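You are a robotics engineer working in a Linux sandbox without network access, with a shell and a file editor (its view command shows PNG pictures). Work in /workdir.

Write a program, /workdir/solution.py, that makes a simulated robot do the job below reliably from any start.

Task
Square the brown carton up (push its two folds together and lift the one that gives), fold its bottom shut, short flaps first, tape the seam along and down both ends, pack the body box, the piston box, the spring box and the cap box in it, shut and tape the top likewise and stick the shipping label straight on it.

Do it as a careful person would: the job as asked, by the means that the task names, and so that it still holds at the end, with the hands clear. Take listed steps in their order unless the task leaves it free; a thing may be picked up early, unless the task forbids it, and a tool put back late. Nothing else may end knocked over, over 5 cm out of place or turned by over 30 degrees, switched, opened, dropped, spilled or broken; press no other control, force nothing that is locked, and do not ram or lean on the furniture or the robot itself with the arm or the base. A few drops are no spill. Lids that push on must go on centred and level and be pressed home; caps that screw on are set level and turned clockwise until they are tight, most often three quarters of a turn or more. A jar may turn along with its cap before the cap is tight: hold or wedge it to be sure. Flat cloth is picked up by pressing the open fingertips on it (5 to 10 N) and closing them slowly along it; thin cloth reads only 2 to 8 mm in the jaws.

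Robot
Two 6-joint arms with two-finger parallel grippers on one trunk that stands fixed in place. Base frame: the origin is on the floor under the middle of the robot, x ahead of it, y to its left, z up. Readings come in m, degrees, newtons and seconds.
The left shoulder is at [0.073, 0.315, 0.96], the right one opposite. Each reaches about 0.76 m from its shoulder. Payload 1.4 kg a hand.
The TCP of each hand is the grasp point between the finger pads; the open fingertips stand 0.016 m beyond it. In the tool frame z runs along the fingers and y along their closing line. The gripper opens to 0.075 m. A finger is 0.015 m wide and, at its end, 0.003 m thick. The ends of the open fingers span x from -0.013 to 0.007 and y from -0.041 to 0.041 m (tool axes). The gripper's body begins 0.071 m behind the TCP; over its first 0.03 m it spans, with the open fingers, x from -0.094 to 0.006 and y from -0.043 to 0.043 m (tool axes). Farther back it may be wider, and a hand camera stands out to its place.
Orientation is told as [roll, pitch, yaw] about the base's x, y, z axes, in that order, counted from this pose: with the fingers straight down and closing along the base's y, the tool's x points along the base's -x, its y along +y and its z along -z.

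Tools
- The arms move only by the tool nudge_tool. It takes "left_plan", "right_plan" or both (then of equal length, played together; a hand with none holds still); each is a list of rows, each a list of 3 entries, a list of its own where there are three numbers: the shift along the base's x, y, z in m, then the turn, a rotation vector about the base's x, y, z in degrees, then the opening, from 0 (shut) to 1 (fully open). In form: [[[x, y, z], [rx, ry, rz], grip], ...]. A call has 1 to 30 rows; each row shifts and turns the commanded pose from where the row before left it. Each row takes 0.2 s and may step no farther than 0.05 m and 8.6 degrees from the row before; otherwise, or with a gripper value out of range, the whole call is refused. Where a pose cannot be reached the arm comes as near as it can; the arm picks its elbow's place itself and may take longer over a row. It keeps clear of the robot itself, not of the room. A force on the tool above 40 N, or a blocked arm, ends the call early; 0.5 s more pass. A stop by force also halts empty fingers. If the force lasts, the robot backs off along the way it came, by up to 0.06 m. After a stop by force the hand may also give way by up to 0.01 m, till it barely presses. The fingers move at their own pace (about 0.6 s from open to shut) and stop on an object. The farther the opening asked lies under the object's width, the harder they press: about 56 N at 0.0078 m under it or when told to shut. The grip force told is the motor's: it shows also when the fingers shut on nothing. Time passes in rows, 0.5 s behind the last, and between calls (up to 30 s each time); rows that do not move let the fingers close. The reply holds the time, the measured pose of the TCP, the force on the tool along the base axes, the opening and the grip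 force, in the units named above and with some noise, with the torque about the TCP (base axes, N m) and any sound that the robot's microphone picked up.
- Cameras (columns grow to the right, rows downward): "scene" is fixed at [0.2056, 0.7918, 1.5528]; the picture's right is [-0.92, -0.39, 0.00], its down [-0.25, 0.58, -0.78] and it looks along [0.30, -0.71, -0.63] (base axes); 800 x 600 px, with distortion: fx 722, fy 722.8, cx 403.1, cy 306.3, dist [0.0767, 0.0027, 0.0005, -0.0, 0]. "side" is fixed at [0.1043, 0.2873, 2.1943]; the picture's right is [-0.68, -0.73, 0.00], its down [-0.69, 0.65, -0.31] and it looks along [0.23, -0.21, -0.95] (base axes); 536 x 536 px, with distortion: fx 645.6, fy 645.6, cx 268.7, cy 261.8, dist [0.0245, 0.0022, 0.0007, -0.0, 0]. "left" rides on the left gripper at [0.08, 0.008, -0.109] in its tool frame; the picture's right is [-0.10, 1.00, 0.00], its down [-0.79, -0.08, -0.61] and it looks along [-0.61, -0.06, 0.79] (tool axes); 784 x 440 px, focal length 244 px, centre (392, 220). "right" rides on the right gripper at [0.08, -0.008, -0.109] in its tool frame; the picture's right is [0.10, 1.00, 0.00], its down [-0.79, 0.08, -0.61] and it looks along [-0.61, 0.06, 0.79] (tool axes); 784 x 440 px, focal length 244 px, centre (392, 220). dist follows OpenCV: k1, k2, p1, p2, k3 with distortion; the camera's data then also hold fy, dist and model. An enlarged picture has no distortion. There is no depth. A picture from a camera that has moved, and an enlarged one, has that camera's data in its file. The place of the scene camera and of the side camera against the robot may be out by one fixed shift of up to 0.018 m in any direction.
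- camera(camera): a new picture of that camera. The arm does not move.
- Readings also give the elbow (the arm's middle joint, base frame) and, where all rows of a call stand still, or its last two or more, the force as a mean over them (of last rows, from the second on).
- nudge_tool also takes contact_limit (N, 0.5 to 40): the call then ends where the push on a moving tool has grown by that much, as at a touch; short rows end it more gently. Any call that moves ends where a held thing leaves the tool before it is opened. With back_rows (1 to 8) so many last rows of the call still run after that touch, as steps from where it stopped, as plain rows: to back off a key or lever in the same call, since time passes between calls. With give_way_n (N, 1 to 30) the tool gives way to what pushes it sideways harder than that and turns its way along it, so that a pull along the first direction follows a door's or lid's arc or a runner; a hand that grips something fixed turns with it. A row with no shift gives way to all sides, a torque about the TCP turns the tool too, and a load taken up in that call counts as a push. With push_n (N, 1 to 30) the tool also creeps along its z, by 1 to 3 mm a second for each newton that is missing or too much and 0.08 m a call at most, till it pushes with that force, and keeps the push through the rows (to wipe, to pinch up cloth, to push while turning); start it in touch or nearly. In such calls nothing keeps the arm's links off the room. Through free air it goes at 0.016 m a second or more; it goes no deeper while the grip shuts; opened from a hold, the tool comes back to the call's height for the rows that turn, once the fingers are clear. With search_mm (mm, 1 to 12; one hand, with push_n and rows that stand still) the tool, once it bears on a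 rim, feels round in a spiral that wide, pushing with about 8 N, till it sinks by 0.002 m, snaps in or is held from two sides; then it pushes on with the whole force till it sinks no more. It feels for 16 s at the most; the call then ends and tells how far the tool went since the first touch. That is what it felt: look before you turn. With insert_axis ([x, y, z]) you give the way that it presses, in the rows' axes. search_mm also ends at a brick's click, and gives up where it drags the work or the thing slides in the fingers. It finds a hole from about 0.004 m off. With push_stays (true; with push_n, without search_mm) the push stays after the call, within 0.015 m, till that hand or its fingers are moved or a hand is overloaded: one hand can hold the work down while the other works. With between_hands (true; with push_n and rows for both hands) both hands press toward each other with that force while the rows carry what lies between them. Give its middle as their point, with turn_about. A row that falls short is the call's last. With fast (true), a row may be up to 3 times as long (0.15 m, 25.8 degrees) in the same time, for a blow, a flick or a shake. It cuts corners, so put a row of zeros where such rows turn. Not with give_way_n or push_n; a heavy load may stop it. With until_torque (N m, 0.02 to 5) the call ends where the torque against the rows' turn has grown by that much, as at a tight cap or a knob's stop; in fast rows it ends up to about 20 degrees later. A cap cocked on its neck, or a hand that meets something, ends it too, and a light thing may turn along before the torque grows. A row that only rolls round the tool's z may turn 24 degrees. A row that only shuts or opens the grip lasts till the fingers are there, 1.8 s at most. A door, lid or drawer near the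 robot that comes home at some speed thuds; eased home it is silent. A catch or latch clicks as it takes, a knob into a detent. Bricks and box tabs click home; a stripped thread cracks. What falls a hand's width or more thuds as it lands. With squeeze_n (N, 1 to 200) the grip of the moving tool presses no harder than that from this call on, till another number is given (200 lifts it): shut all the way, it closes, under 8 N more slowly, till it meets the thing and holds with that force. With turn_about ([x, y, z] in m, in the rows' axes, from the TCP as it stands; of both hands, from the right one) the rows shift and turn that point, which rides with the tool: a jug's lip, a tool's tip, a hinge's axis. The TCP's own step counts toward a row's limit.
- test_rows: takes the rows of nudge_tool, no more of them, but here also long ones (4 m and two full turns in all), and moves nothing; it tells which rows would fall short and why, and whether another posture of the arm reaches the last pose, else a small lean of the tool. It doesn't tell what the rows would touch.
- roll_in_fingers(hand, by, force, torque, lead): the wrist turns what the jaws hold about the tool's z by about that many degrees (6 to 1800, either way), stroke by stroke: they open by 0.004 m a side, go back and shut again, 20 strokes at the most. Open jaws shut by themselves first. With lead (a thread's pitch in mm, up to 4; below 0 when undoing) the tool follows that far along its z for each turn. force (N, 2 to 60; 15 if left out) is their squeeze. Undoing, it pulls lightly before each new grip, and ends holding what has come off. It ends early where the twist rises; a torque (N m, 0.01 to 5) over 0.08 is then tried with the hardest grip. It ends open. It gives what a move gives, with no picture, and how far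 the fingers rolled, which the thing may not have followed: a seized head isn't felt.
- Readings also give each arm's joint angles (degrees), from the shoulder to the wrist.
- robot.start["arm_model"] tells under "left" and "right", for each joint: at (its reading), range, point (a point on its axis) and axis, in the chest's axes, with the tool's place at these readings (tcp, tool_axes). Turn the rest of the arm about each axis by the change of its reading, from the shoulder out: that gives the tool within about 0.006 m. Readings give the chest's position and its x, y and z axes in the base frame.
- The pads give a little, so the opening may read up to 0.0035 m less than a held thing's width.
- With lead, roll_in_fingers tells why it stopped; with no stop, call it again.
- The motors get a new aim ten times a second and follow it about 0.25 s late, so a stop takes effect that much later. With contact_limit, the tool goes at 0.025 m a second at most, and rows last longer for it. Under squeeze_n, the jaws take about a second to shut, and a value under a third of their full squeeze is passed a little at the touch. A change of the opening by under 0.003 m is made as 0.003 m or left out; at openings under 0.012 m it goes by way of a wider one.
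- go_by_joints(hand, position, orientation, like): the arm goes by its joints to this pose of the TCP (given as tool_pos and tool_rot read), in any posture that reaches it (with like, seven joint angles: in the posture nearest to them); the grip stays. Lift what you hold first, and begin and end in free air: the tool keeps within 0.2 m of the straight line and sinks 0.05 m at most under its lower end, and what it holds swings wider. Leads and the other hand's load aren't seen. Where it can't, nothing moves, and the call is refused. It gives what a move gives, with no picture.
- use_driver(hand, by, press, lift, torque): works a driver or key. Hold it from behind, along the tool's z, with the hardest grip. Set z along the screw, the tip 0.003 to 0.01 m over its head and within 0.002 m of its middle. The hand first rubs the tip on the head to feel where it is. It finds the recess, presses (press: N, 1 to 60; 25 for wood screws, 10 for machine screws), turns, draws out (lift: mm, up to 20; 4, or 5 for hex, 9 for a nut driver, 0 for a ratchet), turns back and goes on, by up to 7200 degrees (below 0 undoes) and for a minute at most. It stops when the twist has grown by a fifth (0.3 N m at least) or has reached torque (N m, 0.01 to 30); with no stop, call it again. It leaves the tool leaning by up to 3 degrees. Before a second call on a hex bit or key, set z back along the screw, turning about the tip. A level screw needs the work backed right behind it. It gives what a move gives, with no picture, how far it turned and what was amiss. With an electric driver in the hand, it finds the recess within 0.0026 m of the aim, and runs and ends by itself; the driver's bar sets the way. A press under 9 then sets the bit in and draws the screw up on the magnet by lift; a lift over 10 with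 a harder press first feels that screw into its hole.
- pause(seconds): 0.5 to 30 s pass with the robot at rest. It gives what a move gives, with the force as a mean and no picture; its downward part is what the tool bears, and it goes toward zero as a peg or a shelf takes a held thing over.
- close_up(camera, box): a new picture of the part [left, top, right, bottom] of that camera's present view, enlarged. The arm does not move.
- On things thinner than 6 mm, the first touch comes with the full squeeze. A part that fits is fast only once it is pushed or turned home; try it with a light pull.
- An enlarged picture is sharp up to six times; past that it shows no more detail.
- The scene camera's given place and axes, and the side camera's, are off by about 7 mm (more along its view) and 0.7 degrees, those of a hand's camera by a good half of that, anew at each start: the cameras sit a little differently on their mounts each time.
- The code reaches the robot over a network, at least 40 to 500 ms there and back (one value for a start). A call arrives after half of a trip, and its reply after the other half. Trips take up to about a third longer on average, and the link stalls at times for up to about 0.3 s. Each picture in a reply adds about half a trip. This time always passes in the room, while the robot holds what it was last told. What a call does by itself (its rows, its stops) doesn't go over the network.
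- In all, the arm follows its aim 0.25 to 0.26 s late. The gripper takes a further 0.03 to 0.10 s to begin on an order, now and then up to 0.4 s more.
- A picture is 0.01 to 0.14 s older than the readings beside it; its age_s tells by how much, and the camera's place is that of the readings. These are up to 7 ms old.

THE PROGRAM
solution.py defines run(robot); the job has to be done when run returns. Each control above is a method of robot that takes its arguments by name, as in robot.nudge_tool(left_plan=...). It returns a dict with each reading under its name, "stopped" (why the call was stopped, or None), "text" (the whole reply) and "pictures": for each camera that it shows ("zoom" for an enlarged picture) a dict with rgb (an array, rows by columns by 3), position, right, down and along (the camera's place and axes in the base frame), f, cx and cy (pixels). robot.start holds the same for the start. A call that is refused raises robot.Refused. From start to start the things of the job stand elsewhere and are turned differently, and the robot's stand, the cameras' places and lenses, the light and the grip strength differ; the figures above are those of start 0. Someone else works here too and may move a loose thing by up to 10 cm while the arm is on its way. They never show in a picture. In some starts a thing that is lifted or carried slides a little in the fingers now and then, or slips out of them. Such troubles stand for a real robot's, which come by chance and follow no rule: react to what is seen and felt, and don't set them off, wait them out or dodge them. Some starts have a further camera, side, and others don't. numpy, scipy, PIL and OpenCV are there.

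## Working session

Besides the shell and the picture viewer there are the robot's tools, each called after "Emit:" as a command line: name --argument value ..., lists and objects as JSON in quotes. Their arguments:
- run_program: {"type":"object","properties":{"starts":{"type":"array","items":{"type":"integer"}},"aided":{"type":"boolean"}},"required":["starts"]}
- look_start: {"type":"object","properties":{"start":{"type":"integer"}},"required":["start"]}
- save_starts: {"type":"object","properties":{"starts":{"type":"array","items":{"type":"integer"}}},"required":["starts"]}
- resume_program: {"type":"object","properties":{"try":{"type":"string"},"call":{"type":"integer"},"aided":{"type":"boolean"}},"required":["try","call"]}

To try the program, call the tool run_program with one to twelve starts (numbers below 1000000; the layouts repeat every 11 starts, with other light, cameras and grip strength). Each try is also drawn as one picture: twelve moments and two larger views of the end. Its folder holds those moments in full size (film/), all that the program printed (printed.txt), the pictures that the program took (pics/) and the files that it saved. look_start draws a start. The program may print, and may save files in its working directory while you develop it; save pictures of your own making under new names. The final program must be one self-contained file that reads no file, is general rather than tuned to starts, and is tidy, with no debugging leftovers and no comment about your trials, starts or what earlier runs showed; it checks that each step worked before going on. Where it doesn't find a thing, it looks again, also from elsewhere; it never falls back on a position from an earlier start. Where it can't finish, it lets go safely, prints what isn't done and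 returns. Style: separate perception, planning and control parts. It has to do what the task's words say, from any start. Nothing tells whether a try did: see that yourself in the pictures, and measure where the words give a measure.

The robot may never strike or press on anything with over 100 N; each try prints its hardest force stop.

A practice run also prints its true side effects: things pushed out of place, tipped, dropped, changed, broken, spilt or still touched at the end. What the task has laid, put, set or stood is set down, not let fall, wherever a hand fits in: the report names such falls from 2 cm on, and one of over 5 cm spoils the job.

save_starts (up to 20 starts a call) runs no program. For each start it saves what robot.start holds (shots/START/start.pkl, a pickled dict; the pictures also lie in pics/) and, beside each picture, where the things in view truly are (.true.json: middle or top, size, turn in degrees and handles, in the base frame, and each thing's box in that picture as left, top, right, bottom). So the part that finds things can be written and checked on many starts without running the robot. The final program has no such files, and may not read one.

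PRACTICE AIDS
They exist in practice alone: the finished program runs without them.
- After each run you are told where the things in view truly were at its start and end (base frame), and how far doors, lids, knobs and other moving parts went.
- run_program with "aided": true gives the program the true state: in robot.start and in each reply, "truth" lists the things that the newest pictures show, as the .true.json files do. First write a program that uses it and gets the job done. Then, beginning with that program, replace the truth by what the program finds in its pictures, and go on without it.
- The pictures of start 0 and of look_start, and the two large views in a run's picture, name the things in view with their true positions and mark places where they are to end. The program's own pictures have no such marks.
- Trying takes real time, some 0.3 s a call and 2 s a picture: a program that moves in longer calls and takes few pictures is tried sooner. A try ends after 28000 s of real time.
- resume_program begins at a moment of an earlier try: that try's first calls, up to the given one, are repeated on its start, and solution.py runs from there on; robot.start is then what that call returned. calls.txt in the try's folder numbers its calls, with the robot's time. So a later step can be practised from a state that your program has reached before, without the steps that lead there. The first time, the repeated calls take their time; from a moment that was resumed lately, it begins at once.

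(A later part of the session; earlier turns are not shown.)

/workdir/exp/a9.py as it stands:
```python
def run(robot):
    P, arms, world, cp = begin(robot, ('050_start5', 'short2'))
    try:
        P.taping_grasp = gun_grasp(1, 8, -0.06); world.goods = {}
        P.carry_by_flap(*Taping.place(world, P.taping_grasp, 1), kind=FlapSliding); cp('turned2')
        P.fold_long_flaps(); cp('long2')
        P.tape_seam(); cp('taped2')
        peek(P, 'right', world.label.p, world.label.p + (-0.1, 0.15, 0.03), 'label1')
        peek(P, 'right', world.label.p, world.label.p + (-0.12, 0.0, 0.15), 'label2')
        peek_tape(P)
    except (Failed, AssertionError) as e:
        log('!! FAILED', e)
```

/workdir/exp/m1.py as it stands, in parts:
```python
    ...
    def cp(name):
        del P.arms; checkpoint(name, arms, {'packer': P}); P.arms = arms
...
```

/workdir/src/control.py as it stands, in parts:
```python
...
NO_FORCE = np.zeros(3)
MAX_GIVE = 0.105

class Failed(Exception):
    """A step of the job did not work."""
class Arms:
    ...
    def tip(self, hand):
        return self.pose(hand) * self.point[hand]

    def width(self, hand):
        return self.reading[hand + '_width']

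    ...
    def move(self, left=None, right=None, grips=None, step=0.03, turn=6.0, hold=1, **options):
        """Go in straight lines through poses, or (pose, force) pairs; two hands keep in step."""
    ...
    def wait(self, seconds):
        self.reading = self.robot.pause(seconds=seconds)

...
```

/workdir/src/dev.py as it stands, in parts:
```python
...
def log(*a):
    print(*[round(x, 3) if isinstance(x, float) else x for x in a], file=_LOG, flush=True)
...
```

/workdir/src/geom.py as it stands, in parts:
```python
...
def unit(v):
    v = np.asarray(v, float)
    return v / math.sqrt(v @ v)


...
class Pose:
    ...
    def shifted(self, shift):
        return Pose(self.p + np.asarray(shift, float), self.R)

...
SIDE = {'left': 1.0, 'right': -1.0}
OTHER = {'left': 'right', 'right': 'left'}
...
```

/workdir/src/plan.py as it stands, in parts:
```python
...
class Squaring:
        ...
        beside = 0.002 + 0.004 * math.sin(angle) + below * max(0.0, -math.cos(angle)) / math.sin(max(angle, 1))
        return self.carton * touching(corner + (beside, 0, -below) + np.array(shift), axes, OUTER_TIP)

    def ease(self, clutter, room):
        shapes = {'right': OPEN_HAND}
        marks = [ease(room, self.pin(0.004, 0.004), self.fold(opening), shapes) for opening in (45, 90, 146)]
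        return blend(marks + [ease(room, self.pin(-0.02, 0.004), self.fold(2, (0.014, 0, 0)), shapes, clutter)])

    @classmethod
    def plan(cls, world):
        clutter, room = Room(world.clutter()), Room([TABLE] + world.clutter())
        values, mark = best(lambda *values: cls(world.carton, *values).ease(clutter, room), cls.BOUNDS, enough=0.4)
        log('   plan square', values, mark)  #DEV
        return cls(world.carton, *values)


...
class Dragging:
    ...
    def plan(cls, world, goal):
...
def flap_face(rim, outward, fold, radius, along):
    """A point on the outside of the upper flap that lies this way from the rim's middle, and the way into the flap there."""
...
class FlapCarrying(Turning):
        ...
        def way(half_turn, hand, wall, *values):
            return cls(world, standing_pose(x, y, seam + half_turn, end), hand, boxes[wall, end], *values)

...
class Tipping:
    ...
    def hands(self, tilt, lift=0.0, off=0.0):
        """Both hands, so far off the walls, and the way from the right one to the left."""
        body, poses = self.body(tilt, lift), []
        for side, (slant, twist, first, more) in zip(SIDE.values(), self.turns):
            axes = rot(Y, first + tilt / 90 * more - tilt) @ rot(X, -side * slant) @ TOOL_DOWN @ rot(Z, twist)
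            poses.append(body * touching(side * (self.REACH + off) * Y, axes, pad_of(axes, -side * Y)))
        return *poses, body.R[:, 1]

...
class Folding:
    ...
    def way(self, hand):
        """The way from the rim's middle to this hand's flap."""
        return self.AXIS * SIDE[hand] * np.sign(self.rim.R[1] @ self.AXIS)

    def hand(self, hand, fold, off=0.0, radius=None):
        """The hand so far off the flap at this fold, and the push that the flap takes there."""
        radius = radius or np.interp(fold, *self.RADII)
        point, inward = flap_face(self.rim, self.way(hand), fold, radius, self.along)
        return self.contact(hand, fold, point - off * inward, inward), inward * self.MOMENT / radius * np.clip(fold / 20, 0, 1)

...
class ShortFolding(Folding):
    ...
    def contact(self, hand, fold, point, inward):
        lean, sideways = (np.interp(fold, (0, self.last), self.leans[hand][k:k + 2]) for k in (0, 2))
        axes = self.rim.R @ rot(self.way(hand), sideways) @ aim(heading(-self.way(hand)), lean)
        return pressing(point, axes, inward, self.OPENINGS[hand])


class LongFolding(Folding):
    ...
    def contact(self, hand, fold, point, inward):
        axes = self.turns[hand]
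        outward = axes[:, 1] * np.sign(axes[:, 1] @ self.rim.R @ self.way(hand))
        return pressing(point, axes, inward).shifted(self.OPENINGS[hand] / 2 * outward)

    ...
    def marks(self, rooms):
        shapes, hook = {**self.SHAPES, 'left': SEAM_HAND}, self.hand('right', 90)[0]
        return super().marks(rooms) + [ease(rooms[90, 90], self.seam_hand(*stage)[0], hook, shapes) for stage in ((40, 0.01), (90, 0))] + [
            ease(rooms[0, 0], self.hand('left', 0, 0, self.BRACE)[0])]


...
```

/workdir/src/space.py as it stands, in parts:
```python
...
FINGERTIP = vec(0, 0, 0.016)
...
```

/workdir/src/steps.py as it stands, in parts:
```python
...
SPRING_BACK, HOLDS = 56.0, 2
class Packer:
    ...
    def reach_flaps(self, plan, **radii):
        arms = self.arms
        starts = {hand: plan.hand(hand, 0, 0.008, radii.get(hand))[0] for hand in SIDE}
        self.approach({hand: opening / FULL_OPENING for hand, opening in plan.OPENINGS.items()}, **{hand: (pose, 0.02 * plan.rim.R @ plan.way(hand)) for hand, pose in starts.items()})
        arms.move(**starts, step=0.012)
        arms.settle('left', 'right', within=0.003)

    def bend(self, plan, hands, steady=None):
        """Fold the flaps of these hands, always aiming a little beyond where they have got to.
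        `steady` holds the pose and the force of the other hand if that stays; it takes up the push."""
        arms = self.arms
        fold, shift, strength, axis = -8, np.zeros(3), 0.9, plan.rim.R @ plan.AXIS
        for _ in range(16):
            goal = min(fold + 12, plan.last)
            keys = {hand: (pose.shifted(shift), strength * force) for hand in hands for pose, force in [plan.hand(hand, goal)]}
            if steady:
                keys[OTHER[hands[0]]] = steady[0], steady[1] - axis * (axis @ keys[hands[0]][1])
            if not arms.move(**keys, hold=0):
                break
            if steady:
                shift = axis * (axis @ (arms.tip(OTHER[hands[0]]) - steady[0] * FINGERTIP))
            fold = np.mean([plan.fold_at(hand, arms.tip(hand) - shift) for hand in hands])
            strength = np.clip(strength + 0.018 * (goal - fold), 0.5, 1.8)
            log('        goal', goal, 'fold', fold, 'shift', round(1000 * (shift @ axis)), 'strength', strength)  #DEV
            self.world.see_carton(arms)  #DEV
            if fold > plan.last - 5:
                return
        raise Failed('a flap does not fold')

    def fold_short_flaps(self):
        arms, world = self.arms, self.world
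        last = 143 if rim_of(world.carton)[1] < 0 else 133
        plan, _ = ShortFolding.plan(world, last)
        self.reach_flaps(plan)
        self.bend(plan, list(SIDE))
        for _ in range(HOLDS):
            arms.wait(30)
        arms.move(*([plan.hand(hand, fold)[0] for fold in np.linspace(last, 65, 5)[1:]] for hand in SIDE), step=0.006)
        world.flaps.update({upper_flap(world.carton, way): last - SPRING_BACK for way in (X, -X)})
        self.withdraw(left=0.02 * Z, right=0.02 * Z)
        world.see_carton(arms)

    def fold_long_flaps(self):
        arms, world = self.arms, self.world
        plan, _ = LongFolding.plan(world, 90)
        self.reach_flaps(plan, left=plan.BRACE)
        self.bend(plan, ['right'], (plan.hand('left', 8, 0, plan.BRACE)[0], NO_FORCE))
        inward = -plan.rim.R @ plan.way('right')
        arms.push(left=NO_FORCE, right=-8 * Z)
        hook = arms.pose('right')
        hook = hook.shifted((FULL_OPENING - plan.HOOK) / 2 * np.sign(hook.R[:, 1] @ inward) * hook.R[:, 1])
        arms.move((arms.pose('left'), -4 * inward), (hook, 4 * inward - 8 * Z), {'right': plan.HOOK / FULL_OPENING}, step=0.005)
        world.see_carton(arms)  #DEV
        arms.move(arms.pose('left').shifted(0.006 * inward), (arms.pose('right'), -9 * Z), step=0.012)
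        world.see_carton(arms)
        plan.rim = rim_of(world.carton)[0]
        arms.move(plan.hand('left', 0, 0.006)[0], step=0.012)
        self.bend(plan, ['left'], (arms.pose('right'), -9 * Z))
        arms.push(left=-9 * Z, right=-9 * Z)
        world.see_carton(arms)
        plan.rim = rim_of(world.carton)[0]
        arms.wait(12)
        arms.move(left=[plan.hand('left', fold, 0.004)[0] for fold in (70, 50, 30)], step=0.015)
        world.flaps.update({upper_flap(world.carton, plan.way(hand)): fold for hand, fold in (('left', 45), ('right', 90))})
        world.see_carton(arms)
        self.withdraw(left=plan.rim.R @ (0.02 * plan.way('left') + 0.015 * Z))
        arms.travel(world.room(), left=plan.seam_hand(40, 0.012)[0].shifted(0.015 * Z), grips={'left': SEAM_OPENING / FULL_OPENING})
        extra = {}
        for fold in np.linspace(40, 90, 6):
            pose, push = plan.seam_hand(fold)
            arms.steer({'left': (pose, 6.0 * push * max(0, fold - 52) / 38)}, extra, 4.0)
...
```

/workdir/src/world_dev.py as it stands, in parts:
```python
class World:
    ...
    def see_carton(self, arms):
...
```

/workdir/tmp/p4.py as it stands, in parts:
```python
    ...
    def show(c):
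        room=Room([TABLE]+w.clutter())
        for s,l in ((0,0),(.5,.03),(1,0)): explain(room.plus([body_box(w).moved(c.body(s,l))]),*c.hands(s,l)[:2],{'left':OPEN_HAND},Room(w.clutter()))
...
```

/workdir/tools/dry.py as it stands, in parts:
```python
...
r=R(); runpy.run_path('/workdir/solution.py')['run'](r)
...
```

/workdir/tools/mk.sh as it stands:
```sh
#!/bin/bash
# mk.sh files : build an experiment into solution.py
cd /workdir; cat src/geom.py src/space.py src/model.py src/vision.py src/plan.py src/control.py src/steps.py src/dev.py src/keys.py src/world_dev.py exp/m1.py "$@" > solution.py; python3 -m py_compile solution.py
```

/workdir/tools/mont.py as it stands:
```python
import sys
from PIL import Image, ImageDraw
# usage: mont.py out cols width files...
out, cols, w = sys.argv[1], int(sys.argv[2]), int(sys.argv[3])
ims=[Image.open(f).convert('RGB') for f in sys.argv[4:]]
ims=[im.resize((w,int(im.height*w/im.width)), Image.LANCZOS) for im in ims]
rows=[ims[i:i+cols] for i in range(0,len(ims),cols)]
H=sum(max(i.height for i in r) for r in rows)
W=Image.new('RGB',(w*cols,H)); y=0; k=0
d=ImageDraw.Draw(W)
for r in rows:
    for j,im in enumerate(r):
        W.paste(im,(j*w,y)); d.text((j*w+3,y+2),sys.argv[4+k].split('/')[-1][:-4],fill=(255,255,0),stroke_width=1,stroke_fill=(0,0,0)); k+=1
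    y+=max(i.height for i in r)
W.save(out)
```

View /workdir/tmp/m.png

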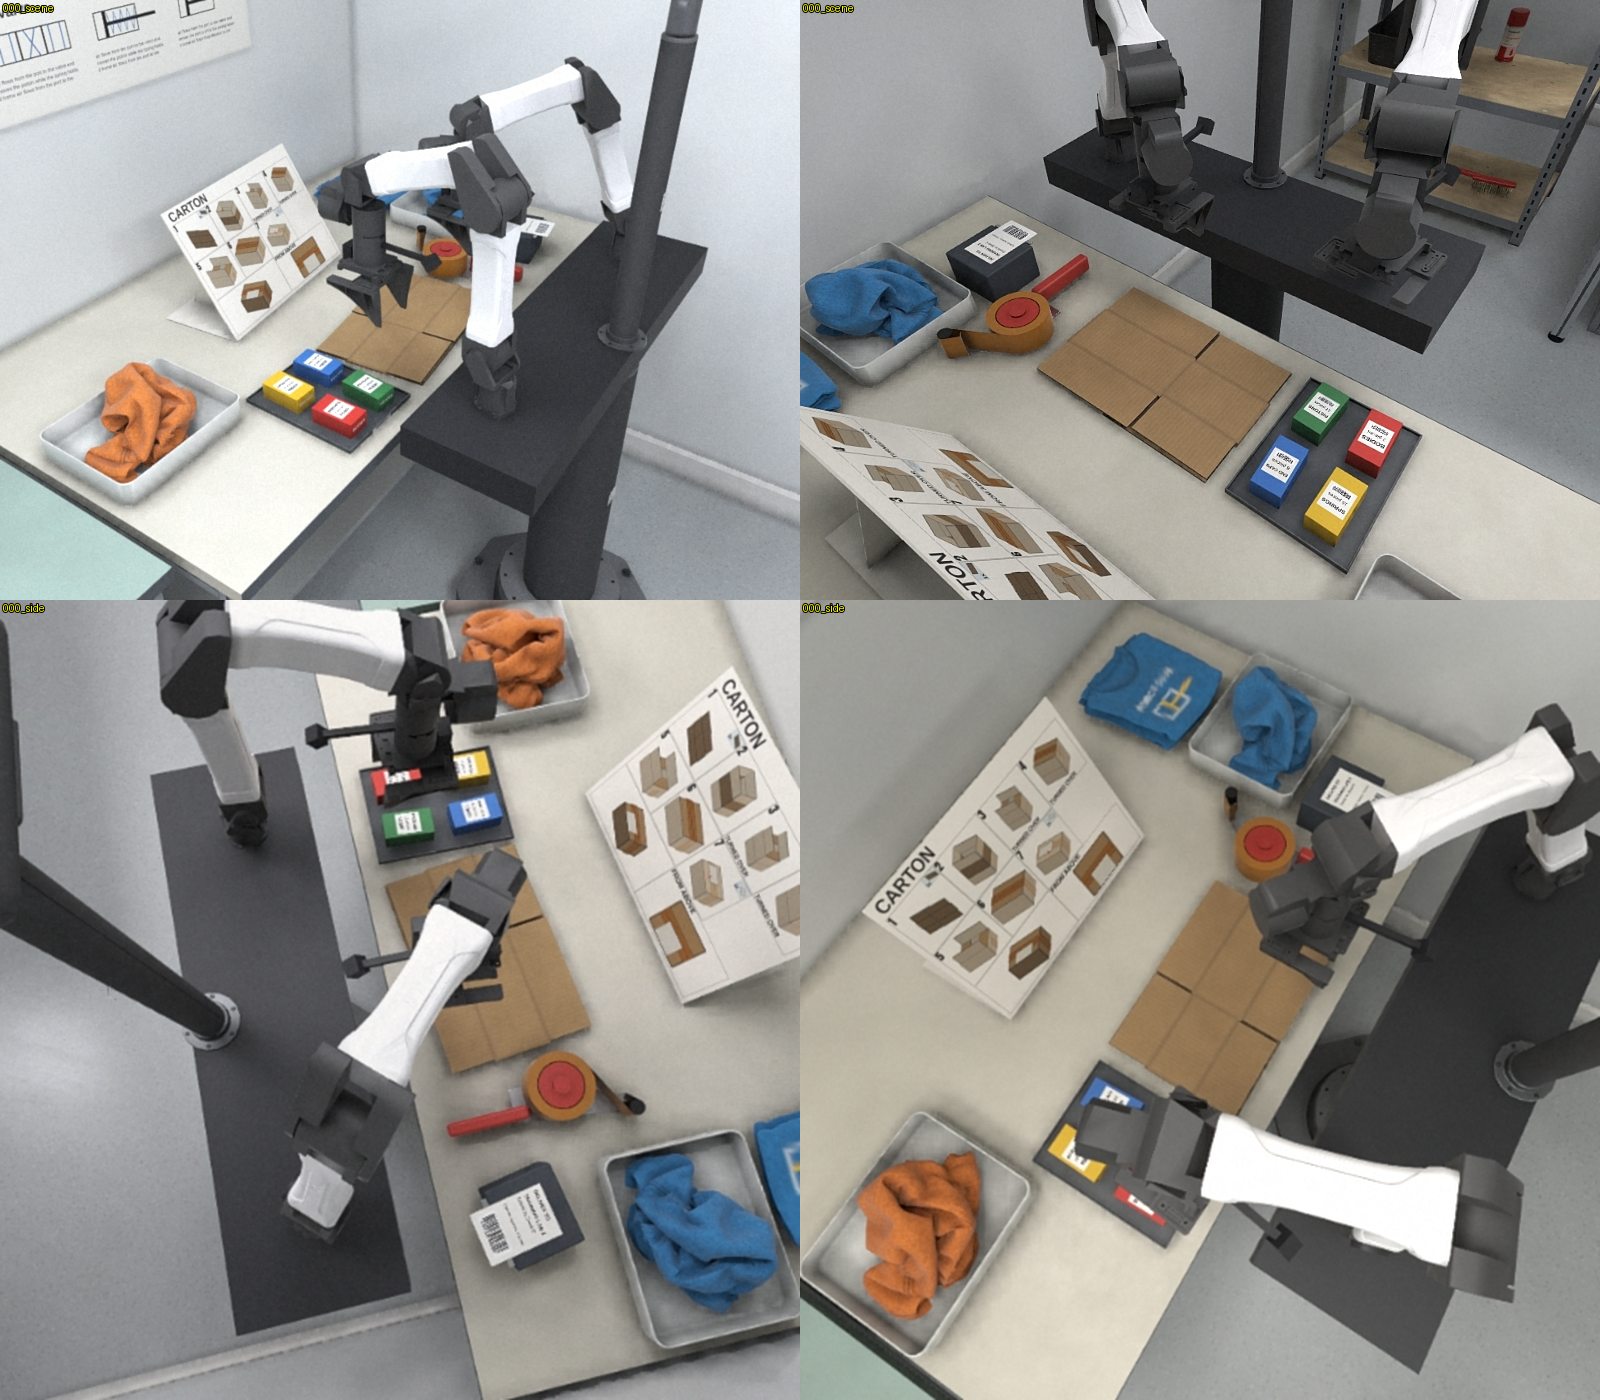

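```bash
cd /workdir && D=$(ls -d runs/* | tail -1); awk '/checkpoint turned2/,0' $D/log.txt | sed 's/kb=90 fb=90 lb=90 rb=90//; s/ y \[[^]]*\]//; s/n 1[01] fit.*//' | cut -c1-150 | paste -sd' ' | sed 's/ \([0-9][0-9][0-9] [a-z_]* t\)/\n\1/g; s/  */ /g' | cut -c1-230
```

```text
== checkpoint turned2 call 462 plan fold [ 50.3 -39.22 -49.62 8.03 23.93 9.51 0. 0.08 39.53] 0.269
463 approach t870 L 602 139 875 e -2 2 -2/0 0 0 F -4 0 1 w0 | R 514 -127 895 e -0 -5 -1/-0 0 0 F 1 1 0 w75
464 reach_fl t871 L 594 119 870 e -3 1 -6/0 1 0 F 2 0 -1 w0 | R 521 -107 894 e -0 -4 -2/-0 0 -0 F -2 -0 -0 w75
465 settle t872 L 597 119 879 e 0 1 2/0 -0 0 F 3 0 -0 w0 | R 522 -102 897 e 0 1 1/0 0 0 F -2 -1 -1 w75
466 bend t873 L 590 105 876 e -3 -1 -1/-0 0 -0 F 4 2 -0 w0 | R 527 -90 899 e 2 2 3/1 -0 -0 F -2 -2 0 w75 goal 4 fold 8.0 shift 2 strength 0.828 carton [0.589 0.092 0.79 ] x [ 0.94 -0.34 -0. ] open 88 kt=3 lt=80 rt=80 
468 bend t874 L 590 104 879 e -3 -3 2/-0 0 -0 F 0 4 0 w0 | R 534 -81 898 e 1 -2 4/1 -0 -0 F -4 -7 2 w74 goal 20.0 fold 20.0 shift 4 strength 0.828 carton [0.591 0.095 0.79 ] x [ 0.95 -0.31 -0. ] open 88 kt=8 ft=6 lt=80 rt=80 
470 bend t875 L 592 105 880 e -1 -2 3/-0 -0 0 F 1 4 -1 w0 | R 536 -78 899 e -2 -8 9/0 0 -0 F -6 -7 4 w74 goal 32.0 fold 20.0 shift 2 strength 1.044 carton [0.591 0.097 0.79 ] x [ 0.96 -0.3 -0. ] open 89 kt=9 ft=6 lt=80 rt=81 
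472 bend t876 L 591 105 882 e -2 -2 5/-0 0 -0 F -1 4 0 w0 | R 537 -74 898 e -2 -6 8/0 0 -0 F -5 -8 4 w74 goal 32.0 fold 24.0 shift 2 strength 1.188 carton [0.592 0.097 0.79 ] x [ 0.96 -0.3 -0. ] open 89 kt=12 ft=7 lt=80 rt=81 
474 bend t877 L 591 104 882 e -2 -2 5/-0 -0 -0 F 1 6 -0 w0 | R 539 -71 897 e -2 -6 9/0 0 -0 F -6 -9 6 w74 goal 36.0 fold 28.0 shift 3 strength 1.332 carton [0.593 0.097 0.79 ] x [ 0.96 -0.29 0. ] open 89 kt=15 ft=8 lt=80 rt=81 
476 bend t878 L 591 104 882 e -2 -3 5/-0 -0 -0 F 2 6 1 w0 | R 540 -67 896 e -3 -4 10/1 0 0 F -4 -8 8 w74 goal 40.0 fold 32.0 shift 3 strength 1.476 carton [0.593 0.098 0.79 ] x [ 0.96 -0.29 0. ] open 90 kt=18 ft=8 lt=80 rt=82 
478 bend t879 L 591 104 882 e -2 -3 5/-0 -0 -0 F 0 6 0 w0 | R 540 -66 895 e -4 -6 12/1 1 0 F -5 -9 8 w74 goal 44.0 fold 32.0 shift 3 strength 1.692 carton [0.593 0.098 0.79 ] x [ 0.96 -0.29 0. ] open 90 kt=19 ft=8 lt=80 rt=82 
480 bend t880 L 590 103 885 e -3 -3 8/-0 -0 -0 F 4 6 1 w0 | R 540 -65 894 e -4 -5 11/1 1 0 F -6 -11 8 w74 goal 44.0 fold 34.0 shift 4 strength 1.8 carton [0.593 0.098 0.79 ] x [ 0.96 -0.29 0. ] open 90 kt=20 ft=9 lt=81 rt=82 
482 bend t880 L 591 103 884 e -2 -4 7/-0 -0 -0 F 4 6 1 w0 | R 541 -64 894 e -4 -5 12/1 1 0 F -7 -11 10 w74 goal 46.0 fold 36.0 shift 5 strength 1.8 carton [0.594 0.098 0.79 ] x [ 0.96 -0.29 -0. ] open 90 kt=21 ft=10 lt=81 rt=83 
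484 bend t881 L 591 103 884 e -2 -4 7/-0 -0 -0 F 2 7 1 w0 | R 541 -63 893 e -4 -4 13/1 1 1 F -7 -11 11 w74 goal 48.0 fold 38.0 shift 4 strength 1.8 carton [0.594 0.098 0.79 ] x [ 0.96 -0.29 -0. ] open 90 kt=22 ft=10 lt=81 rt=83 
486 bend t882 L 591 103 883 e -2 -4 6/-1 -0 -0 F 3 6 1 w0 | R 541 -62 892 e -5 -5 13/1 1 1 F -5 -9 11 w74 goal 50.0 fold 38.0 shift 4 strength 1.8 carton [0.594 0.098 0.79 ] x [ 0.96 -0.29 -0. ] open 90 kt=23 ft=10 lt=82 rt=83 
488 bend t883 L 591 103 883 e -2 -4 6/-1 -0 -0 F 3 6 1 w0 | R 542 -60 892 e -4 -4 13/1 1 1 F -4 -8 10 w74 goal 50.0 fold 40.0 shift 4 strength 1.8 carton [0.594 0.098 0.79 ] x [ 0.96 -0.29 -0. ] open 90 kt=25 ft=10 lt=82 rt=84 
490 bend t884 L 591 103 883 e -2 -3 6/-1 -0 -0 F 0 8 1 w0 | R 543 -58 890 e -4 -3 12/1 1 1 F -5 -10 10 w74 goal 52.0 fold 42.0 shift 4 strength 1.8 carton [0.594 0.098 0.79 ] x [ 0.96 -0.29 -0. ] open 90 kt=28 ft=10 lt=83 rt=84 
492 bend t885 L 590 103 883 e -3 -3 6/-1 -0 -0 F -0 5 0 w0 | R 549 -40 873 e 2 13 -3/2 -1 1 F -0 -2 4 w75 goal 54.0 fold 64.0 shift 4 strength 1.62 carton [0.594 0.097 0.79 ] x [ 0.96 -0.29 0. ] open 90 kt=51 ft=10 lt=87 rt=87 
494 bend t886 L 591 105 883 e -2 -2 6/-0 -0 0 F 1 2 -0 w0 | R 551 -33 848 e -0 10 -9/1 0 0 F -0 -0 6 w75 goal 76.0 fold 86.0 shift 3 strength 1.44 carton [0.594 0.093 0.79 ] x [ 0.95 -0.31 -0. ] open 90 kt=78 ft=3 lt=89 rt=89 
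496 push t887 L 590 106 880 e -1 1 -3/0 -0 0 F 2 1 -1 w0 | R 551 -32 838 e -0 1 -10/0 1 -0 F 0 -0 4 w75
497 fold_lon t889 L 588 105 880 e -3 -1 -0/0 0 0 F 5 4 -0 w0 | R 550 -33 840 e -3 -10 -3/-0 2 -0 F -3 -7 8 w55 carton [0.592 0.094 0.79 ] x [ 0.96 -0.29 -0. ] open 90 kt=90 ft=4 lt=90 rt=90 
499 fold_lon t890 L 588 111 878 e -2 1 -2/0 0 0 F 0 -0 1 w0 | R 551 -36 839 e 1 -4 -1/-0 0 -0 F 0 -2 9 w55 carton [0.592 0.094 0.79 ] x [ 0.96 -0.29 -0. ] open 90 kt=90 ft=2 lt=90 rt=90 
501 fold_lon t892 L 595 118 905 e -3 0 0/-0 0 0 F -2 0 -0 w0
502 bend t892 L 590 107 901 e -5 -1 -4/-0 1 0 F 3 0 -0 w0 | R 551 -36 839 e 0 0 -0/-0 0 0 F 0 -1 9 w55 goal 4 fold 6.0 shift 0 strength 0.864 carton [0.592 0.094 0.79 ] x [ 0.96 -0.29 -0. ] open 90 kt=90 ft=2 lt=90 rt=90 
504 bend t893 L 590 97 899 e -1 3 -3/0 1 1 F 4 4 0 w0 | R 551 -34 839 e -0 2 0/0 0 0 F -3 -5 10 w55 goal 18.0 fold 18.0 shift -2 strength 0.864 carton [0.592 0.094 0.79 ] x [ 0.96 -0.29 -0. ] open 90 kt=90 ft=9 lt=90 rt=90 
506 bend t894 L 593 95 890 e 5 12 -10/2 0 2 F 6 7 0 w0 | R 551 -34 839 e -0 2 0/0 0 0 F -3 -5 9 w55 goal 30.0 fold 20.0 shift -2 strength 1.044 carton [0.592 0.094 0.79 ] x [ 0.96 -0.29 -0. ] open 90 kt=90 ft=12 lt=90 rt=90 
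508 bend t895 L 593 94 887 e 6 14 -13/2 0 2 F 4 7 2 w0 | R 551 -34 840 e -0 2 1/0 0 0 F -5 -6 9 w55 goal 32.0 fold 22.0 shift -2 strength 1.224 carton [0.592 0.094 0.79 ] x [ 0.96 -0.29 -0. ] open 90 kt=90 ft=12 lt=90 rt=90 
510 bend t896 L 594 94 883 e 7 15 -16/3 0 3 F 6 8 1 w0 | R 551 -34 840 e -1 3 1/1 0 0 F -4 -6 10 w55 goal 34.0 fold 22.0 shift -2 strength 1.44 carton [0.592 0.094 0.79 ] x [ 0.96 -0.29 -0. ] open 90 kt=90 ft=12 lt=90 rt=90 
512 bend t897 L 592 94 880 e 5 15 -19/3 0 3 F 5 9 3 w0 | R 550 -33 840 e -1 3 1/1 0 0 F -3 -7 9 w54 goal 34.0 fold 24.0 shift -3 strength 1.62 carton [0.592 0.094 0.79 ] x [ 0.96 -0.29 -0. ] open 90 kt=90 ft=13 lt=90 rt=90 
514 bend t898 L 592 94 879 e 5 17 -21/4 0 3 F 4 10 1 w0 | R 551 -33 840 e -1 3 1/1 0 0 F -4 -8 8 w54 goal 36.0 fold 24.0 shift -3 strength 1.8 carton [0.592 0.094 0.79 ] x [ 0.96 -0.29 -0. ] open 90 kt=90 ft=13 lt=90 rt=90 
516 bend t899 L 591 95 875 e 4 17 -24/4 1 3 F 3 11 3 w0 | R 551 -33 840 e -1 4 1/1 0 0 F -4 -8 9 w54 goal 36.0 fold 24.0 shift -4 strength 1.8 carton [0.592 0.094 0.79 ] x [ 0.96 -0.29 -0. ] open 90 kt=90 ft=13 lt=90 rt=90 
518 bend t900 L 591 95 875 e 4 17 -24/4 1 3 F 2 10 2 w0 | R 551 -33 840 e -0 4 1/1 0 0 F -4 -8 9 w54 goal 36.0 fold 24.0 shift -4 strength 1.8 carton [0.592 0.094 0.79 ] x [ 0.96 -0.29 -0. ] open 90 kt=90 ft=13 lt=90 rt=90 
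520 bend t900 L 591 95 875 e 4 17 -24/4 1 3 F 3 11 2 w0 | R 551 -33 840 e -0 4 1/1 0 0 F -5 -8 10 w54 goal 36.0 fold 24.0 shift -4 strength 1.8 carton [0.592 0.094 0.79 ] x [ 0.96 -0.29 -0. ] open 90 kt=90 ft=13 lt=90 rt=90 
522 bend t901 L 591 95 875 e 4 17 -24/4 1 3 F 3 11 1 w0 | R 551 -33 840 e -0 4 1/1 0 0 F -4 -8 10 w54 goal 36.0 fold 24.0 shift -3 strength 1.8 carton [0.592 0.094 0.79 ] x [ 0.96 -0.29 -0. ] open 90 kt=90 ft=13 lt=90 rt=90 
524 bend t902 L 591 95 875 e 4 17 -24/4 1 3 F 2 11 2 w0 | R 551 -33 840 e -0 4 1/1 0 0 F -4 -7 9 w54 goal 36.0 fold 24.0 shift -3 strength 1.8 carton [0.592 0.094 0.79 ] x [ 0.96 -0.29 -0. ] open 90 kt=90 ft=13 lt=90 rt=90 
526 bend t903 L 591 95 875 e 4 17 -24/4 1 3 F 3 11 3 w0 | R 551 -33 840 e -0 4 1/1 0 0 F -3 -8 10 w54 goal 36.0 fold 24.0 shift -3 strength 1.8 carton [0.592 0.094 0.79 ] x [ 0.96 -0.29 -0. ] open 90 kt=90 ft=13 lt=90 rt=90 
528 bend t904 L 591 95 875 e 4 17 -24/4 1 3 F 3 12 2 w0 | R 551 -33 840 e -0 4 1/1 0 0 F -4 -10 10 w54 goal 36.0 fold 24.0 shift -3 strength 1.8 carton [0.592 0.094 0.79 ] x [ 0.96 -0.29 -0. ] open 90 kt=90 ft=13 lt=90 rt=90 
530 bend t905 L 591 95 875 e 4 17 -24/4 1 3 F 3 12 2 w0 | R 551 -33 840 e -0 4 1/1 0 0 F -5 -8 10 w54 goal 36.0 fold 24.0 shift -3 strength 1.8 carton [0.592 0.094 0.79 ] x [ 0.96 -0.29 -0. ] open 90 kt=90 ft=13 lt=90 rt=90 
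532 bend t906 L 591 95 875 e 4 17 -24/4 1 3 F 3 10 3 w0 | R 551 -33 840 e -0 4 1/1 0 0 F -5 -8 10 w54 goal 36.0 fold 24.0 shift -3 strength 1.8 carton [0.592 0.094 0.79 ] x [ 0.96 -0.29 -0. ] open 90 kt=90 ft=13 lt=90 rt=90 !! FAI
```

```bash
cd /workdir && python3 - <<'E'
s=open('src/steps.py').read()
a=s.index("    def bend(self"); b=s.index("    def fold_short_flaps")
s=s[:a]+'''    def bend(self, plan, hands, steady=None, fold=-8):
        """Fold the flaps of these hands, always aiming a little beyond where they have got to.
        `steady` holds the pose and the force of the other hand if that stays; it takes up the push."""
        arms = self.arms
        shift, strength, axis, higher = np.zeros(3), 0.9, plan.rim.R @ plan.AXIS, dict.fromkeys(hands, 0.0)
        for _ in range(30):
            goal = min(fold + 12, plan.last)
            keys = {hand: (plan.hand(hand, goal, 0, plan.radius(goal) + higher[hand]).shifted(shift),
                           strength * np.clip(goal / 20, 0, 1) * plan.push(hand, (fold + goal) / 2)) for hand in hands}
            if steady:
                keys[OTHER[hands[0]]] = steady[0], steady[1] - axis * (axis @ keys[hands[0]][1])
            if not arms.move(**keys, hold=0):
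                break
            if steady:
                shift = axis * (axis @ (arms.touch(OTHER[hands[0]]) - steady[0] * FINGERTIP))
            reached = {hand: plan.reached(hand, arms.touch(hand) - shift) for hand in hands}
            higher = {hand: np.clip(0.8 * higher[hand] + 0.6 * reached[hand][1], -0.008, 0.012) for hand in hands}
            fold = np.mean([reached[hand][0] for hand in hands])
            strength = np.clip(strength + 0.018 * (goal - fold), 0.5, 2.3)
            log('        goal', goal, 'fold', fold, 'shift', round(1000 * (shift @ axis)), 'strength', strength, 'low', [round(1000 * r[1]) for r in reached.values()])  #DEV
            self.world.see_carton(arms)  #DEV
            if fold > plan.last - 5:
                return
        raise Failed('a flap does not fold')

'''+s[b:]
s=s.replace("plan.hand(hand, 0, 0.008, radii.get(hand))[0]","plan.hand(hand, 0, 0.008, radii.get(hand))")
s=s.replace("plan.hand(hand, fold)[0]","plan.hand(hand, fold)").replace("plan.BRACE)[0]","plan.BRACE)").replace("plan.hand('left', 0, 0.006)[0]","plan.hand('left', 0, 0.006)").replace("plan.hand('left', fold, 0.004)[0]","plan.hand('left', fold, 0.004)")
s=s.replace('''        for _ in range(HOLDS):
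            arms.wait(30)
        arms.move(*([plan.hand(hand, fold) for fold in np.linspace(last, 65, 5)[1:]] for hand in SIDE), step=0.006)
''','''        for k in range(HOLDS):
            if k:
                self.bend(plan, list(SIDE), fold=78)
            arms.wait(3)
            arms.move(*([plan.hand(hand, fold) for fold in np.linspace(last, 68, 5)[1:]] for hand in SIDE), step=0.006)
            world.see_carton(arms)  #DEV
''').replace("56.0, 2","56.0, 4")
open('src/steps.py','w').write(s)
s=open('src/plan.py').read()
a=s.index("    def hand(self, hand, fold, off=0.0, radius=None):"); b=s.index("    @classmethod\n    def plan(cls, world, last):")
s=s[:a]+'''    def radius(self, fold):
        return np.interp(fold, *self.RADII)

    def hand(self, hand, fold, off=0.0, radius=None):
        """The hand so far off the flap at this fold."""
        point, inward = flap_face(self.rim, self.way(hand), fold, radius or self.radius(fold), self.along)
        return self.contact(hand, fold, point - off * inward, inward)

    def push(self, hand, fold):
        """The push that the flap takes at this fold."""
        return flap_face(self.rim, self.way(hand), fold, 0, 0)[1] * self.MOMENT / self.radius(fold)

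    def reached(self, hand, tip):
        """The fold of the flap when the hand's fingertips are here, and how far they have slid toward its crease."""
        fold = min(range(-10, int(self.last) + 10, 2), key=lambda fold: np.linalg.norm(self.hand(hand, fold) * FINGERTIP - tip))
        meant, outer = (self.hand(hand, fold, 0, self.radius(fold) + more) * FINGERTIP for more in (0, 0.01))
        return fold, (meant - tip) @ unit(outer - meant)

    def marks(self, rooms):
        return [ease(room, *(self.hand(hand, fold) for hand, fold in zip(SIDE, folds)), self.SHAPES) for folds, room in rooms.items()]

'''+s[b:]
s=s.replace("self.hand('right', 90)[0]","self.hand('right', 90)").replace("self.hand('left', 0, 0, self.BRACE)[0]","self.hand('left', 0, 0, self.BRACE)")
open('src/plan.py','w').write(s)
s=open('src/control.py').read()
s=s.replace('''    def width(self, hand):''','''    def touch(self, hand):
        """Where the tip of a pushing hand is: the links give a little, which the readings do not show."""
        return self.tip(hand) - HIDDEN_GIVE * self.goal[hand][1]

    def width(self, hand):''').replace("MAX_GIVE = 0.105","MAX_GIVE, HIDDEN_GIVE = 0.105, 0.0007")
open('src/control.py','w').write(s)
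s=open('exp/a9.py').read()
s=s.replace("'short2'))","'packed'))").replace("        P.carry_by","        P.fold_short_flaps(); cp('short2')\n        P.carry_by")
open('exp/a9.py','w').write(s)
E
cat > tools/blog.sh <<'E'
#!/bin/bash
# compact log of the newest run from a pattern on
D=${D:-$(ls -d /workdir/runs/* | tail -1)}
awk "/${1:-.}/,/${2:-ZZZZ}/" $D/log.txt | grep -v "^[0-9]* bend" | sed 's/kb=90 fb=90 lb=90 rb=90//; s/ y \[[^]]*\]//; s/n [0-9]* fit.*//; s/carton \[[^]]*\] x \[[^]]*\]/c/' | paste -sd' ' | sed 's/ \([0-9]* [a-z_]* t[0-9]\|goal \|==\|!! FAI\|plan \)/\n\1/g; s/  */ /g' | cut -c1-${CUT:-170}
E
chmod +x tools/blog.sh; tools/mk.sh exp/a9.py && python3 tools/dry.py 5 | tail -3
```

```text
   !! body 563 tape_seam left -0.072
   !! body 581 peek left -0.049
start 5 calls 170 t 234
```

Emit:
resume_program --try "050_start5" --call 417 --aided true

```text
start 5: the program ran to its end; ended at 757 s after 1 calls; force stops 0; side effects: none; picture: runs/052_start5/film.png
truly, at the start (base frame, m): brown carton middle [0.545, 0.173, 0.742], turned -88.0 degrees; body box middle [0.437, 0.437, 0.762], turned -88.0 degrees; brown carton inside top [0.503, 0.172, 0.818], turned -88.0 degrees; piston box middle [0.437, 0.349, 0.762], turned -93.0 degrees; spring box middle [0.559, 0.437, 0.762], turned -91.0 degrees; cap box middle [0.559, 0.349, 0.762], turned -87.0 degrees; shipping label middle [0.433, -0.351, 0.815], turned -106.0 degrees; brown carton back bottom flap middle [0.464, 0.021, 0.751], turned to 0.0 degrees (shut 90.0, open 0.0); brown carton right bottom flap middle [0.468, -0.009, 0.744], turned to -0.0 degrees (shut 90.0, open 0.0); brown carton front bottom flap middle [0.459, 0.171, 0.742], turned to 0.0 degrees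 (shut 90.0, open 0.0); brown carton left bottom flap middle [0.462, 0.201, 0.748], turned to 0.0 degrees (shut 90.0, open 0.0); brown carton back wall middle [0.55, 0.023, 0.751], turned to 178.0 degrees (shut 90.0, open 0.0); brown carton left wall middle [0.544, 0.203, 0.748], turned to 2.0 degrees (shut 90.0, open 0.0); red tape gun middle [0.538, -0.175, 0.769], turned -2.0 degrees; grey goods tray middle [0.498, 0.393, 0.745], turned -90.0 degrees; brown carton back top flap middle [0.636, 0.026, 0.751], turned to 0.0 degrees (shut 90.0, open 0.0)
truly, at the end (base frame, m): brown carton middle [0.356, 0.077, 0.79], turned 76.0 degrees; body box middle [0.456, 0.396, 0.762], turned -3.0 degrees; piston box middle [0.45, 0.012, 0.764], turned 170.0 degrees; spring box middle [0.559, 0.437, 0.762], turned -91.0 degrees; cap box middle [0.559, 0.349, 0.762], turned -87.0 degrees; shipping label middle [0.433, -0.351, 0.815], turned -106.0 degrees; brown carton front top flap middle [0.355, 0.077, 0.876], turned to -0.7 degrees (shut 90.0, open 0.0); brown carton back top flap middle [0.505, 0.044, 0.876], turned to 1.0 degrees (shut 90.0, open 0.0); brown carton right top flap middle [0.456, 0.163, 0.872], turned to 1.2 degrees (shut 90.0, open 0.0); brown carton left top flap middle [0.405, -0.043, 0.872], turned to 0.5 degrees (shut 90.0, open 0.0); brown carton right wall middle [0.457, 0.164, 0.79], turned to 88.5 degrees (shut 90.0, open 0.0); brown carton back wall middle [0.506, 0.044, 0.79], turned to 91.5 degrees (shut 90.0, open 0.0); brown carton left wall middle [0.405, -0.043, 0.79], turned to 88.5 degrees (shut 90.0, open 0.0); brown carton right bottom flap middle [0.448, 0.127, 0.746], turned to 89.8 degrees (shut 90.0, open 0.0); brown carton front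 bottom flap middle [0.393, 0.068, 0.742], turned to 90.1 degrees (shut 90.0, open 0.0); brown carton back bottom flap middle [0.469, 0.053, 0.742], turned to 89.9 degrees (shut 90.0, open 0.0)
truly, parts that move: brown carton back bottom flap turns from 90 (shut) to 0 (open) degrees: 0 at the start, 0 to 89.9 on the way, 89.9 at the end; brown carton right bottom flap turns from 90 (shut) to 0 (open) degrees: -0 at the start, -0 to 89.8 on the way, 89.8 at the end; brown carton front bottom flap turns from 90 (shut) to 0 (open) degrees: 0 at the start, 0 to 90.1 on the way, 90.1 at the end; brown carton left bottom flap turns from 90 (shut) to 0 (open) degrees: 0 at the start, 0 to 89.8 on the way, 89.8 at the end; brown carton back wall turns from 90 (shut) to 0 (open) degrees: 178 at the start, 91.5 to 178 on the way, 91.5 at the end; brown carton left wall turns from 90 (shut) to 0 (open) degrees: 2 at the start, 2 to 88.5 on the way, 88.5 at the end; brown carton back top flap turns from 90 (shut) to 0 (open) degrees: 0 at the start, 0 to 1 on the way, 1 at the end; brown carton left top flap turns from 90 (shut) to 0 (open) degrees: 0.6 at the start, 0.5 to 0.6 on the way, 0.5 at the end
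```

```bash
cd /workdir && D=$(ls -d runs/* | tail -1); CUT=130 tools/blog.sh | grep -E "^goal|!|==|plan|roller|tilt|gun|fold_sho" | sed 's/L [0-9].* w[0-9]* c/ c/; s/R [0-9].* w[0-9]* //'; python3 tools/mont.py tmp/m.png 2 784 $D/label1.png $D/label2.png $D/near.png $D/far.png $(ls $D/z*.png | tail -2)
```

```text
plan fold [45.21 39.56 -3.28 -0.24 68. 38.25 0.48 0.83] 0.444
418 approach t756 L 425 82 1005 e -58 -121 102/39 -7 18 F 0 -0 -1 w60 | ! 
!! FAILED an arm was stopped on its wayls: cannot access 'runs/052_start5/z*.png': No such file or directory
Traceback (most recent call last):
  File "/workdir/tools/mont.py", line 5, in <module>
    ims=[Image.open(f).convert('RGB') for f in sys.argv[4:]]
         ~~~~~~~~~~^^^
FileNotFoundError: [Errno 2] No such file or directory: 'runs/052_start5/label1.png'
```

```bash
cd /workdir && ls runs/052_start5 | head -20; head -3 runs/052_start5/calls.txt | cut -c1-200; diff <(cut -c1-120 runs/050_start5/calls.txt | head -417) <(cut -c1-120 runs/052_start5/calls.txt | head -417) | head -20; cat runs/052_start5/printed.txt | head; grep -E "^41[5-8] " runs/050_start5/log.txt | cut -c1-150; sed -n 415,419p runs/050_start5/calls.txt | cut -c1-160; tail -3 runs/052_start5/log.txt | cut -c1-300
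```

```text
calls.txt
film
film.png
log.txt
pics
printed.txt
solution.py
1 4.3 s nudge_tool
2 6.9 s nudge_tool
3 8.5 s nudge_tool
331,417c331,417
< 331 586.9 s nudge_tool
< 332 588.1 s nudge_tool
< 333 589.5 s nudge_tool
< 334 590.6 s nudge_tool
< 335 590.7 s camera
< 336 593.1 s nudge_tool
< 337 594.7 s nudge_tool
< 338 595.5 s nudge_tool
< 339 597.8 s nudge_tool
< 340 599.4 s nudge_tool
< 341 607.2 s nudge_tool
< 342 608.2 s nudge_tool
< 343 609.6 s nudge_tool
< 344 610.4 s nudge_tool
< 345 614.1 s nudge_tool
< 346 614.2 s close_up
< 347 615.3 s nudge_tool
< 348 616.0 s nudge_tool
< 349 616.8 s nudge_tool
415 pack t748 L 431 77 938 e -6 2 -14/2 2 -0 F 1 -1 0 w55
418 approach t755 L 481 205 903 e -2 1 -0/-0 1 0 F -2 0 -0 w60 | R 397 -94 894 e 0 -4 -1/-0 0 0 F -1 0 1 w60
415 747.8 s nudge_tool
416 747.9 s camera
417 748.0 s camera
418 754.7 s nudge_tool
419 755.9 s nudge_tool
418 approach t756 L 425 82 1005 e -58 -121 102/39 -7 18 F 0 -0 -1 w60 | R 299 -363 1030 e -98 -273 135/-28 28 -57 F -0 1 -1 w60
   ! 418  ['left hand out of reach, approached as far as the arm can: row 1 (row 1: joint 4 at its end (1 is at the shoulder); short by 0.02 m and 2.0 degrees)']
!! FAILED an arm was stopped on its way
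```

```bash
cd /workdir; diff <(cut -c1-120 runs/050_start5/calls.txt | head -448) <(cut -c1-120 runs/051_start5/calls.txt | head -448) | wc -l; sed -n 328,333p runs/052_start5/calls.txt; grep -E "^(32[6-9]|33[0-4]) " runs/050_start5/log.txt | cut -c1-120
```

```text
0
328 578.2 s nudge_tool
329 580.8 s nudge_tool
330 582.3 s nudge_tool
331 586.5 s nudge_tool
332 587.7 s nudge_tool
333 589.3 s nudge_tool
326 settle t577 L 435 436 776 e -2 -1 -2/-0 0 -0 F -0 0 0 w68
327 settle t577 L 435 436 776 e -1 -1 -2/-0 0 -0 F -1 -1 1 w68
328 settle t578 L 436 436 777 e -0 -1 -1/-0 0 0 F 2 2 -1 w68
329 take_goo t581 L 437 437 779 e 0 -0 1/0 -0 -0 F 0 0 0 w46
330 take_goo t582 L 439 437 836 e 3 0 3/0 -1 0 F -0 -0 -2 w46
331 pack t587 L 455 391 787 e 1 1 1/0 -0 -0 F -0 1 -0 w46
332 leave_go t588 L 453 390 778 e -2 -0 1/0 -0 -0 F -1 0 2 w46
333 leave_go t590 L 453 390 777 e -2 -0 -0/0 0 -0 F -0 1 -0 w68
334 pack t591 L 454 390 830 e -0 -0 2/0 -0 -0 F 0 0 0 w68
```

Emit:
resume_program --try "050_start5" --call 417 --aided true

```text
start 5: the program ran to its end; ended at 757 s after 1 calls; force stops 0; side effects: none; picture: runs/053_start5/film.png
truly, at the start (base frame, m): brown carton middle [0.545, 0.173, 0.742], turned -88.0 degrees; body box middle [0.437, 0.437, 0.762], turned -88.0 degrees; brown carton inside top [0.503, 0.172, 0.818], turned -88.0 degrees; piston box middle [0.437, 0.349, 0.762], turned -93.0 degrees; spring box middle [0.559, 0.437, 0.762], turned -91.0 degrees; cap box middle [0.559, 0.349, 0.762], turned -87.0 degrees; shipping label middle [0.433, -0.351, 0.815], turned -106.0 degrees; brown carton back bottom flap middle [0.464, 0.021, 0.751], turned to 0.0 degrees (shut 90.0, open 0.0); brown carton right bottom flap middle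 [0.468, -0.009, 0.744], turned to -0.0 degrees (shut 90.0, open 0.0); brown carton front bottom flap middle [0.459, 0.171, 0.742], turned to 0.0 degrees (shut 90.0, open 0.0); brown carton left bottom flap middle [0.462, 0.201, 0.748], turned to 0.0 degrees (shut 90.0, open 0.0); brown carton back wall middle [0.55, 0.023, 0.751], turned to 178.0 degrees (shut 90.0, open 0.0); brown carton left wall middle [0.544, 0.203, 0.748], turned to 2.0 degrees (shut 90.0, open 0.0); red tape gun middle [0.538, -0.175, 0.769], turned -2.0 degrees; grey goods tray middle [0.498, 0.393, 0.745], turned -90.0 degrees; brown carton back top flap middle [0.636, 0.026, 0.751], turned to 0.0 degrees (shut 90.0, open 0.0)
truly, at the end (base frame, m): brown carton middle [0.356, 0.077, 0.79], turned 76.0 degrees; body box middle [0.456, 0.396, 0.762], turned -3.0 degrees; brown carton inside top [0.43, 0.059, 0.748], turned 76.0 degrees; piston box middle [0.45, 0.012, 0.764], turned 170.0 degrees; spring box middle [0.559, 0.437, 0.762], turned -91.0 degrees; cap box middle [0.559, 0.349, 0.762], turned -87.0 degrees; shipping label middle [0.433, -0.351, 0.815], turned -106.0 degrees; brown carton front top flap middle [0.355, 0.077, 0.876], turned to -0.7 degrees (shut 90.0, open 0.0); brown carton back top flap middle [0.505, 0.044, 0.876], turned to 1.0 degrees (shut 90.0, open 0.0); brown carton right top flap middle [0.456, 0.163, 0.872], turned to 1.2 degrees (shut 90.0, open 0.0); brown carton left top flap middle [0.405, -0.043, 0.872], turned to 0.5 degrees (shut 90.0, open 0.0); brown carton right wall middle [0.457, 0.164, 0.79], turned to 88.5 degrees (shut 90.0, open 0.0); brown carton back wall middle [0.506, 0.044, 0.79], turned to 91.5 degrees (shut 90.0, open 0.0);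 brown carton left wall middle [0.405, -0.043, 0.79], turned to 88.5 degrees (shut 90.0, open 0.0); brown carton right bottom flap middle [0.448, 0.127, 0.746], turned to 89.8 degrees (shut 90.0, open 0.0); brown carton front bottom flap middle [0.393, 0.068, 0.742], turned to 90.1 degrees (shut 90.0, open 0.0)
truly, parts that move: brown carton back bottom flap turns from 90 (shut) to 0 (open) degrees: 0 at the start, 0 to 0 on the way, 0 at the end; brown carton right bottom flap turns from 90 (shut) to 0 (open) degrees: -0 at the start, -0 to 89.8 on the way, 89.8 at the end; brown carton front bottom flap turns from 90 (shut) to 0 (open) degrees: 0 at the start, 0 to 90.1 on the way, 90.1 at the end; brown carton left bottom flap turns from 90 (shut) to 0 (open) degrees: 0 at the start, 0 to 0 on the way, 0 at the end; brown carton back wall turns from 90 (shut) to 0 (open) degrees: 178 at the start, 91.5 to 178 on the way, 91.5 at the end; brown carton left wall turns from 90 (shut) to 0 (open) degrees: 2 at the start, 2 to 88.5 on the way, 88.5 at the end; brown carton back top flap turns from 90 (shut) to 0 (open) degrees: 0 at the start, 0 to 1 on the way, 1 at the end; brown carton front top flap turns from 90 (shut) to 0 (open) degrees: -0.7 at the start, -0.7 to -0.7 on the way, -0.7 at the end
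```

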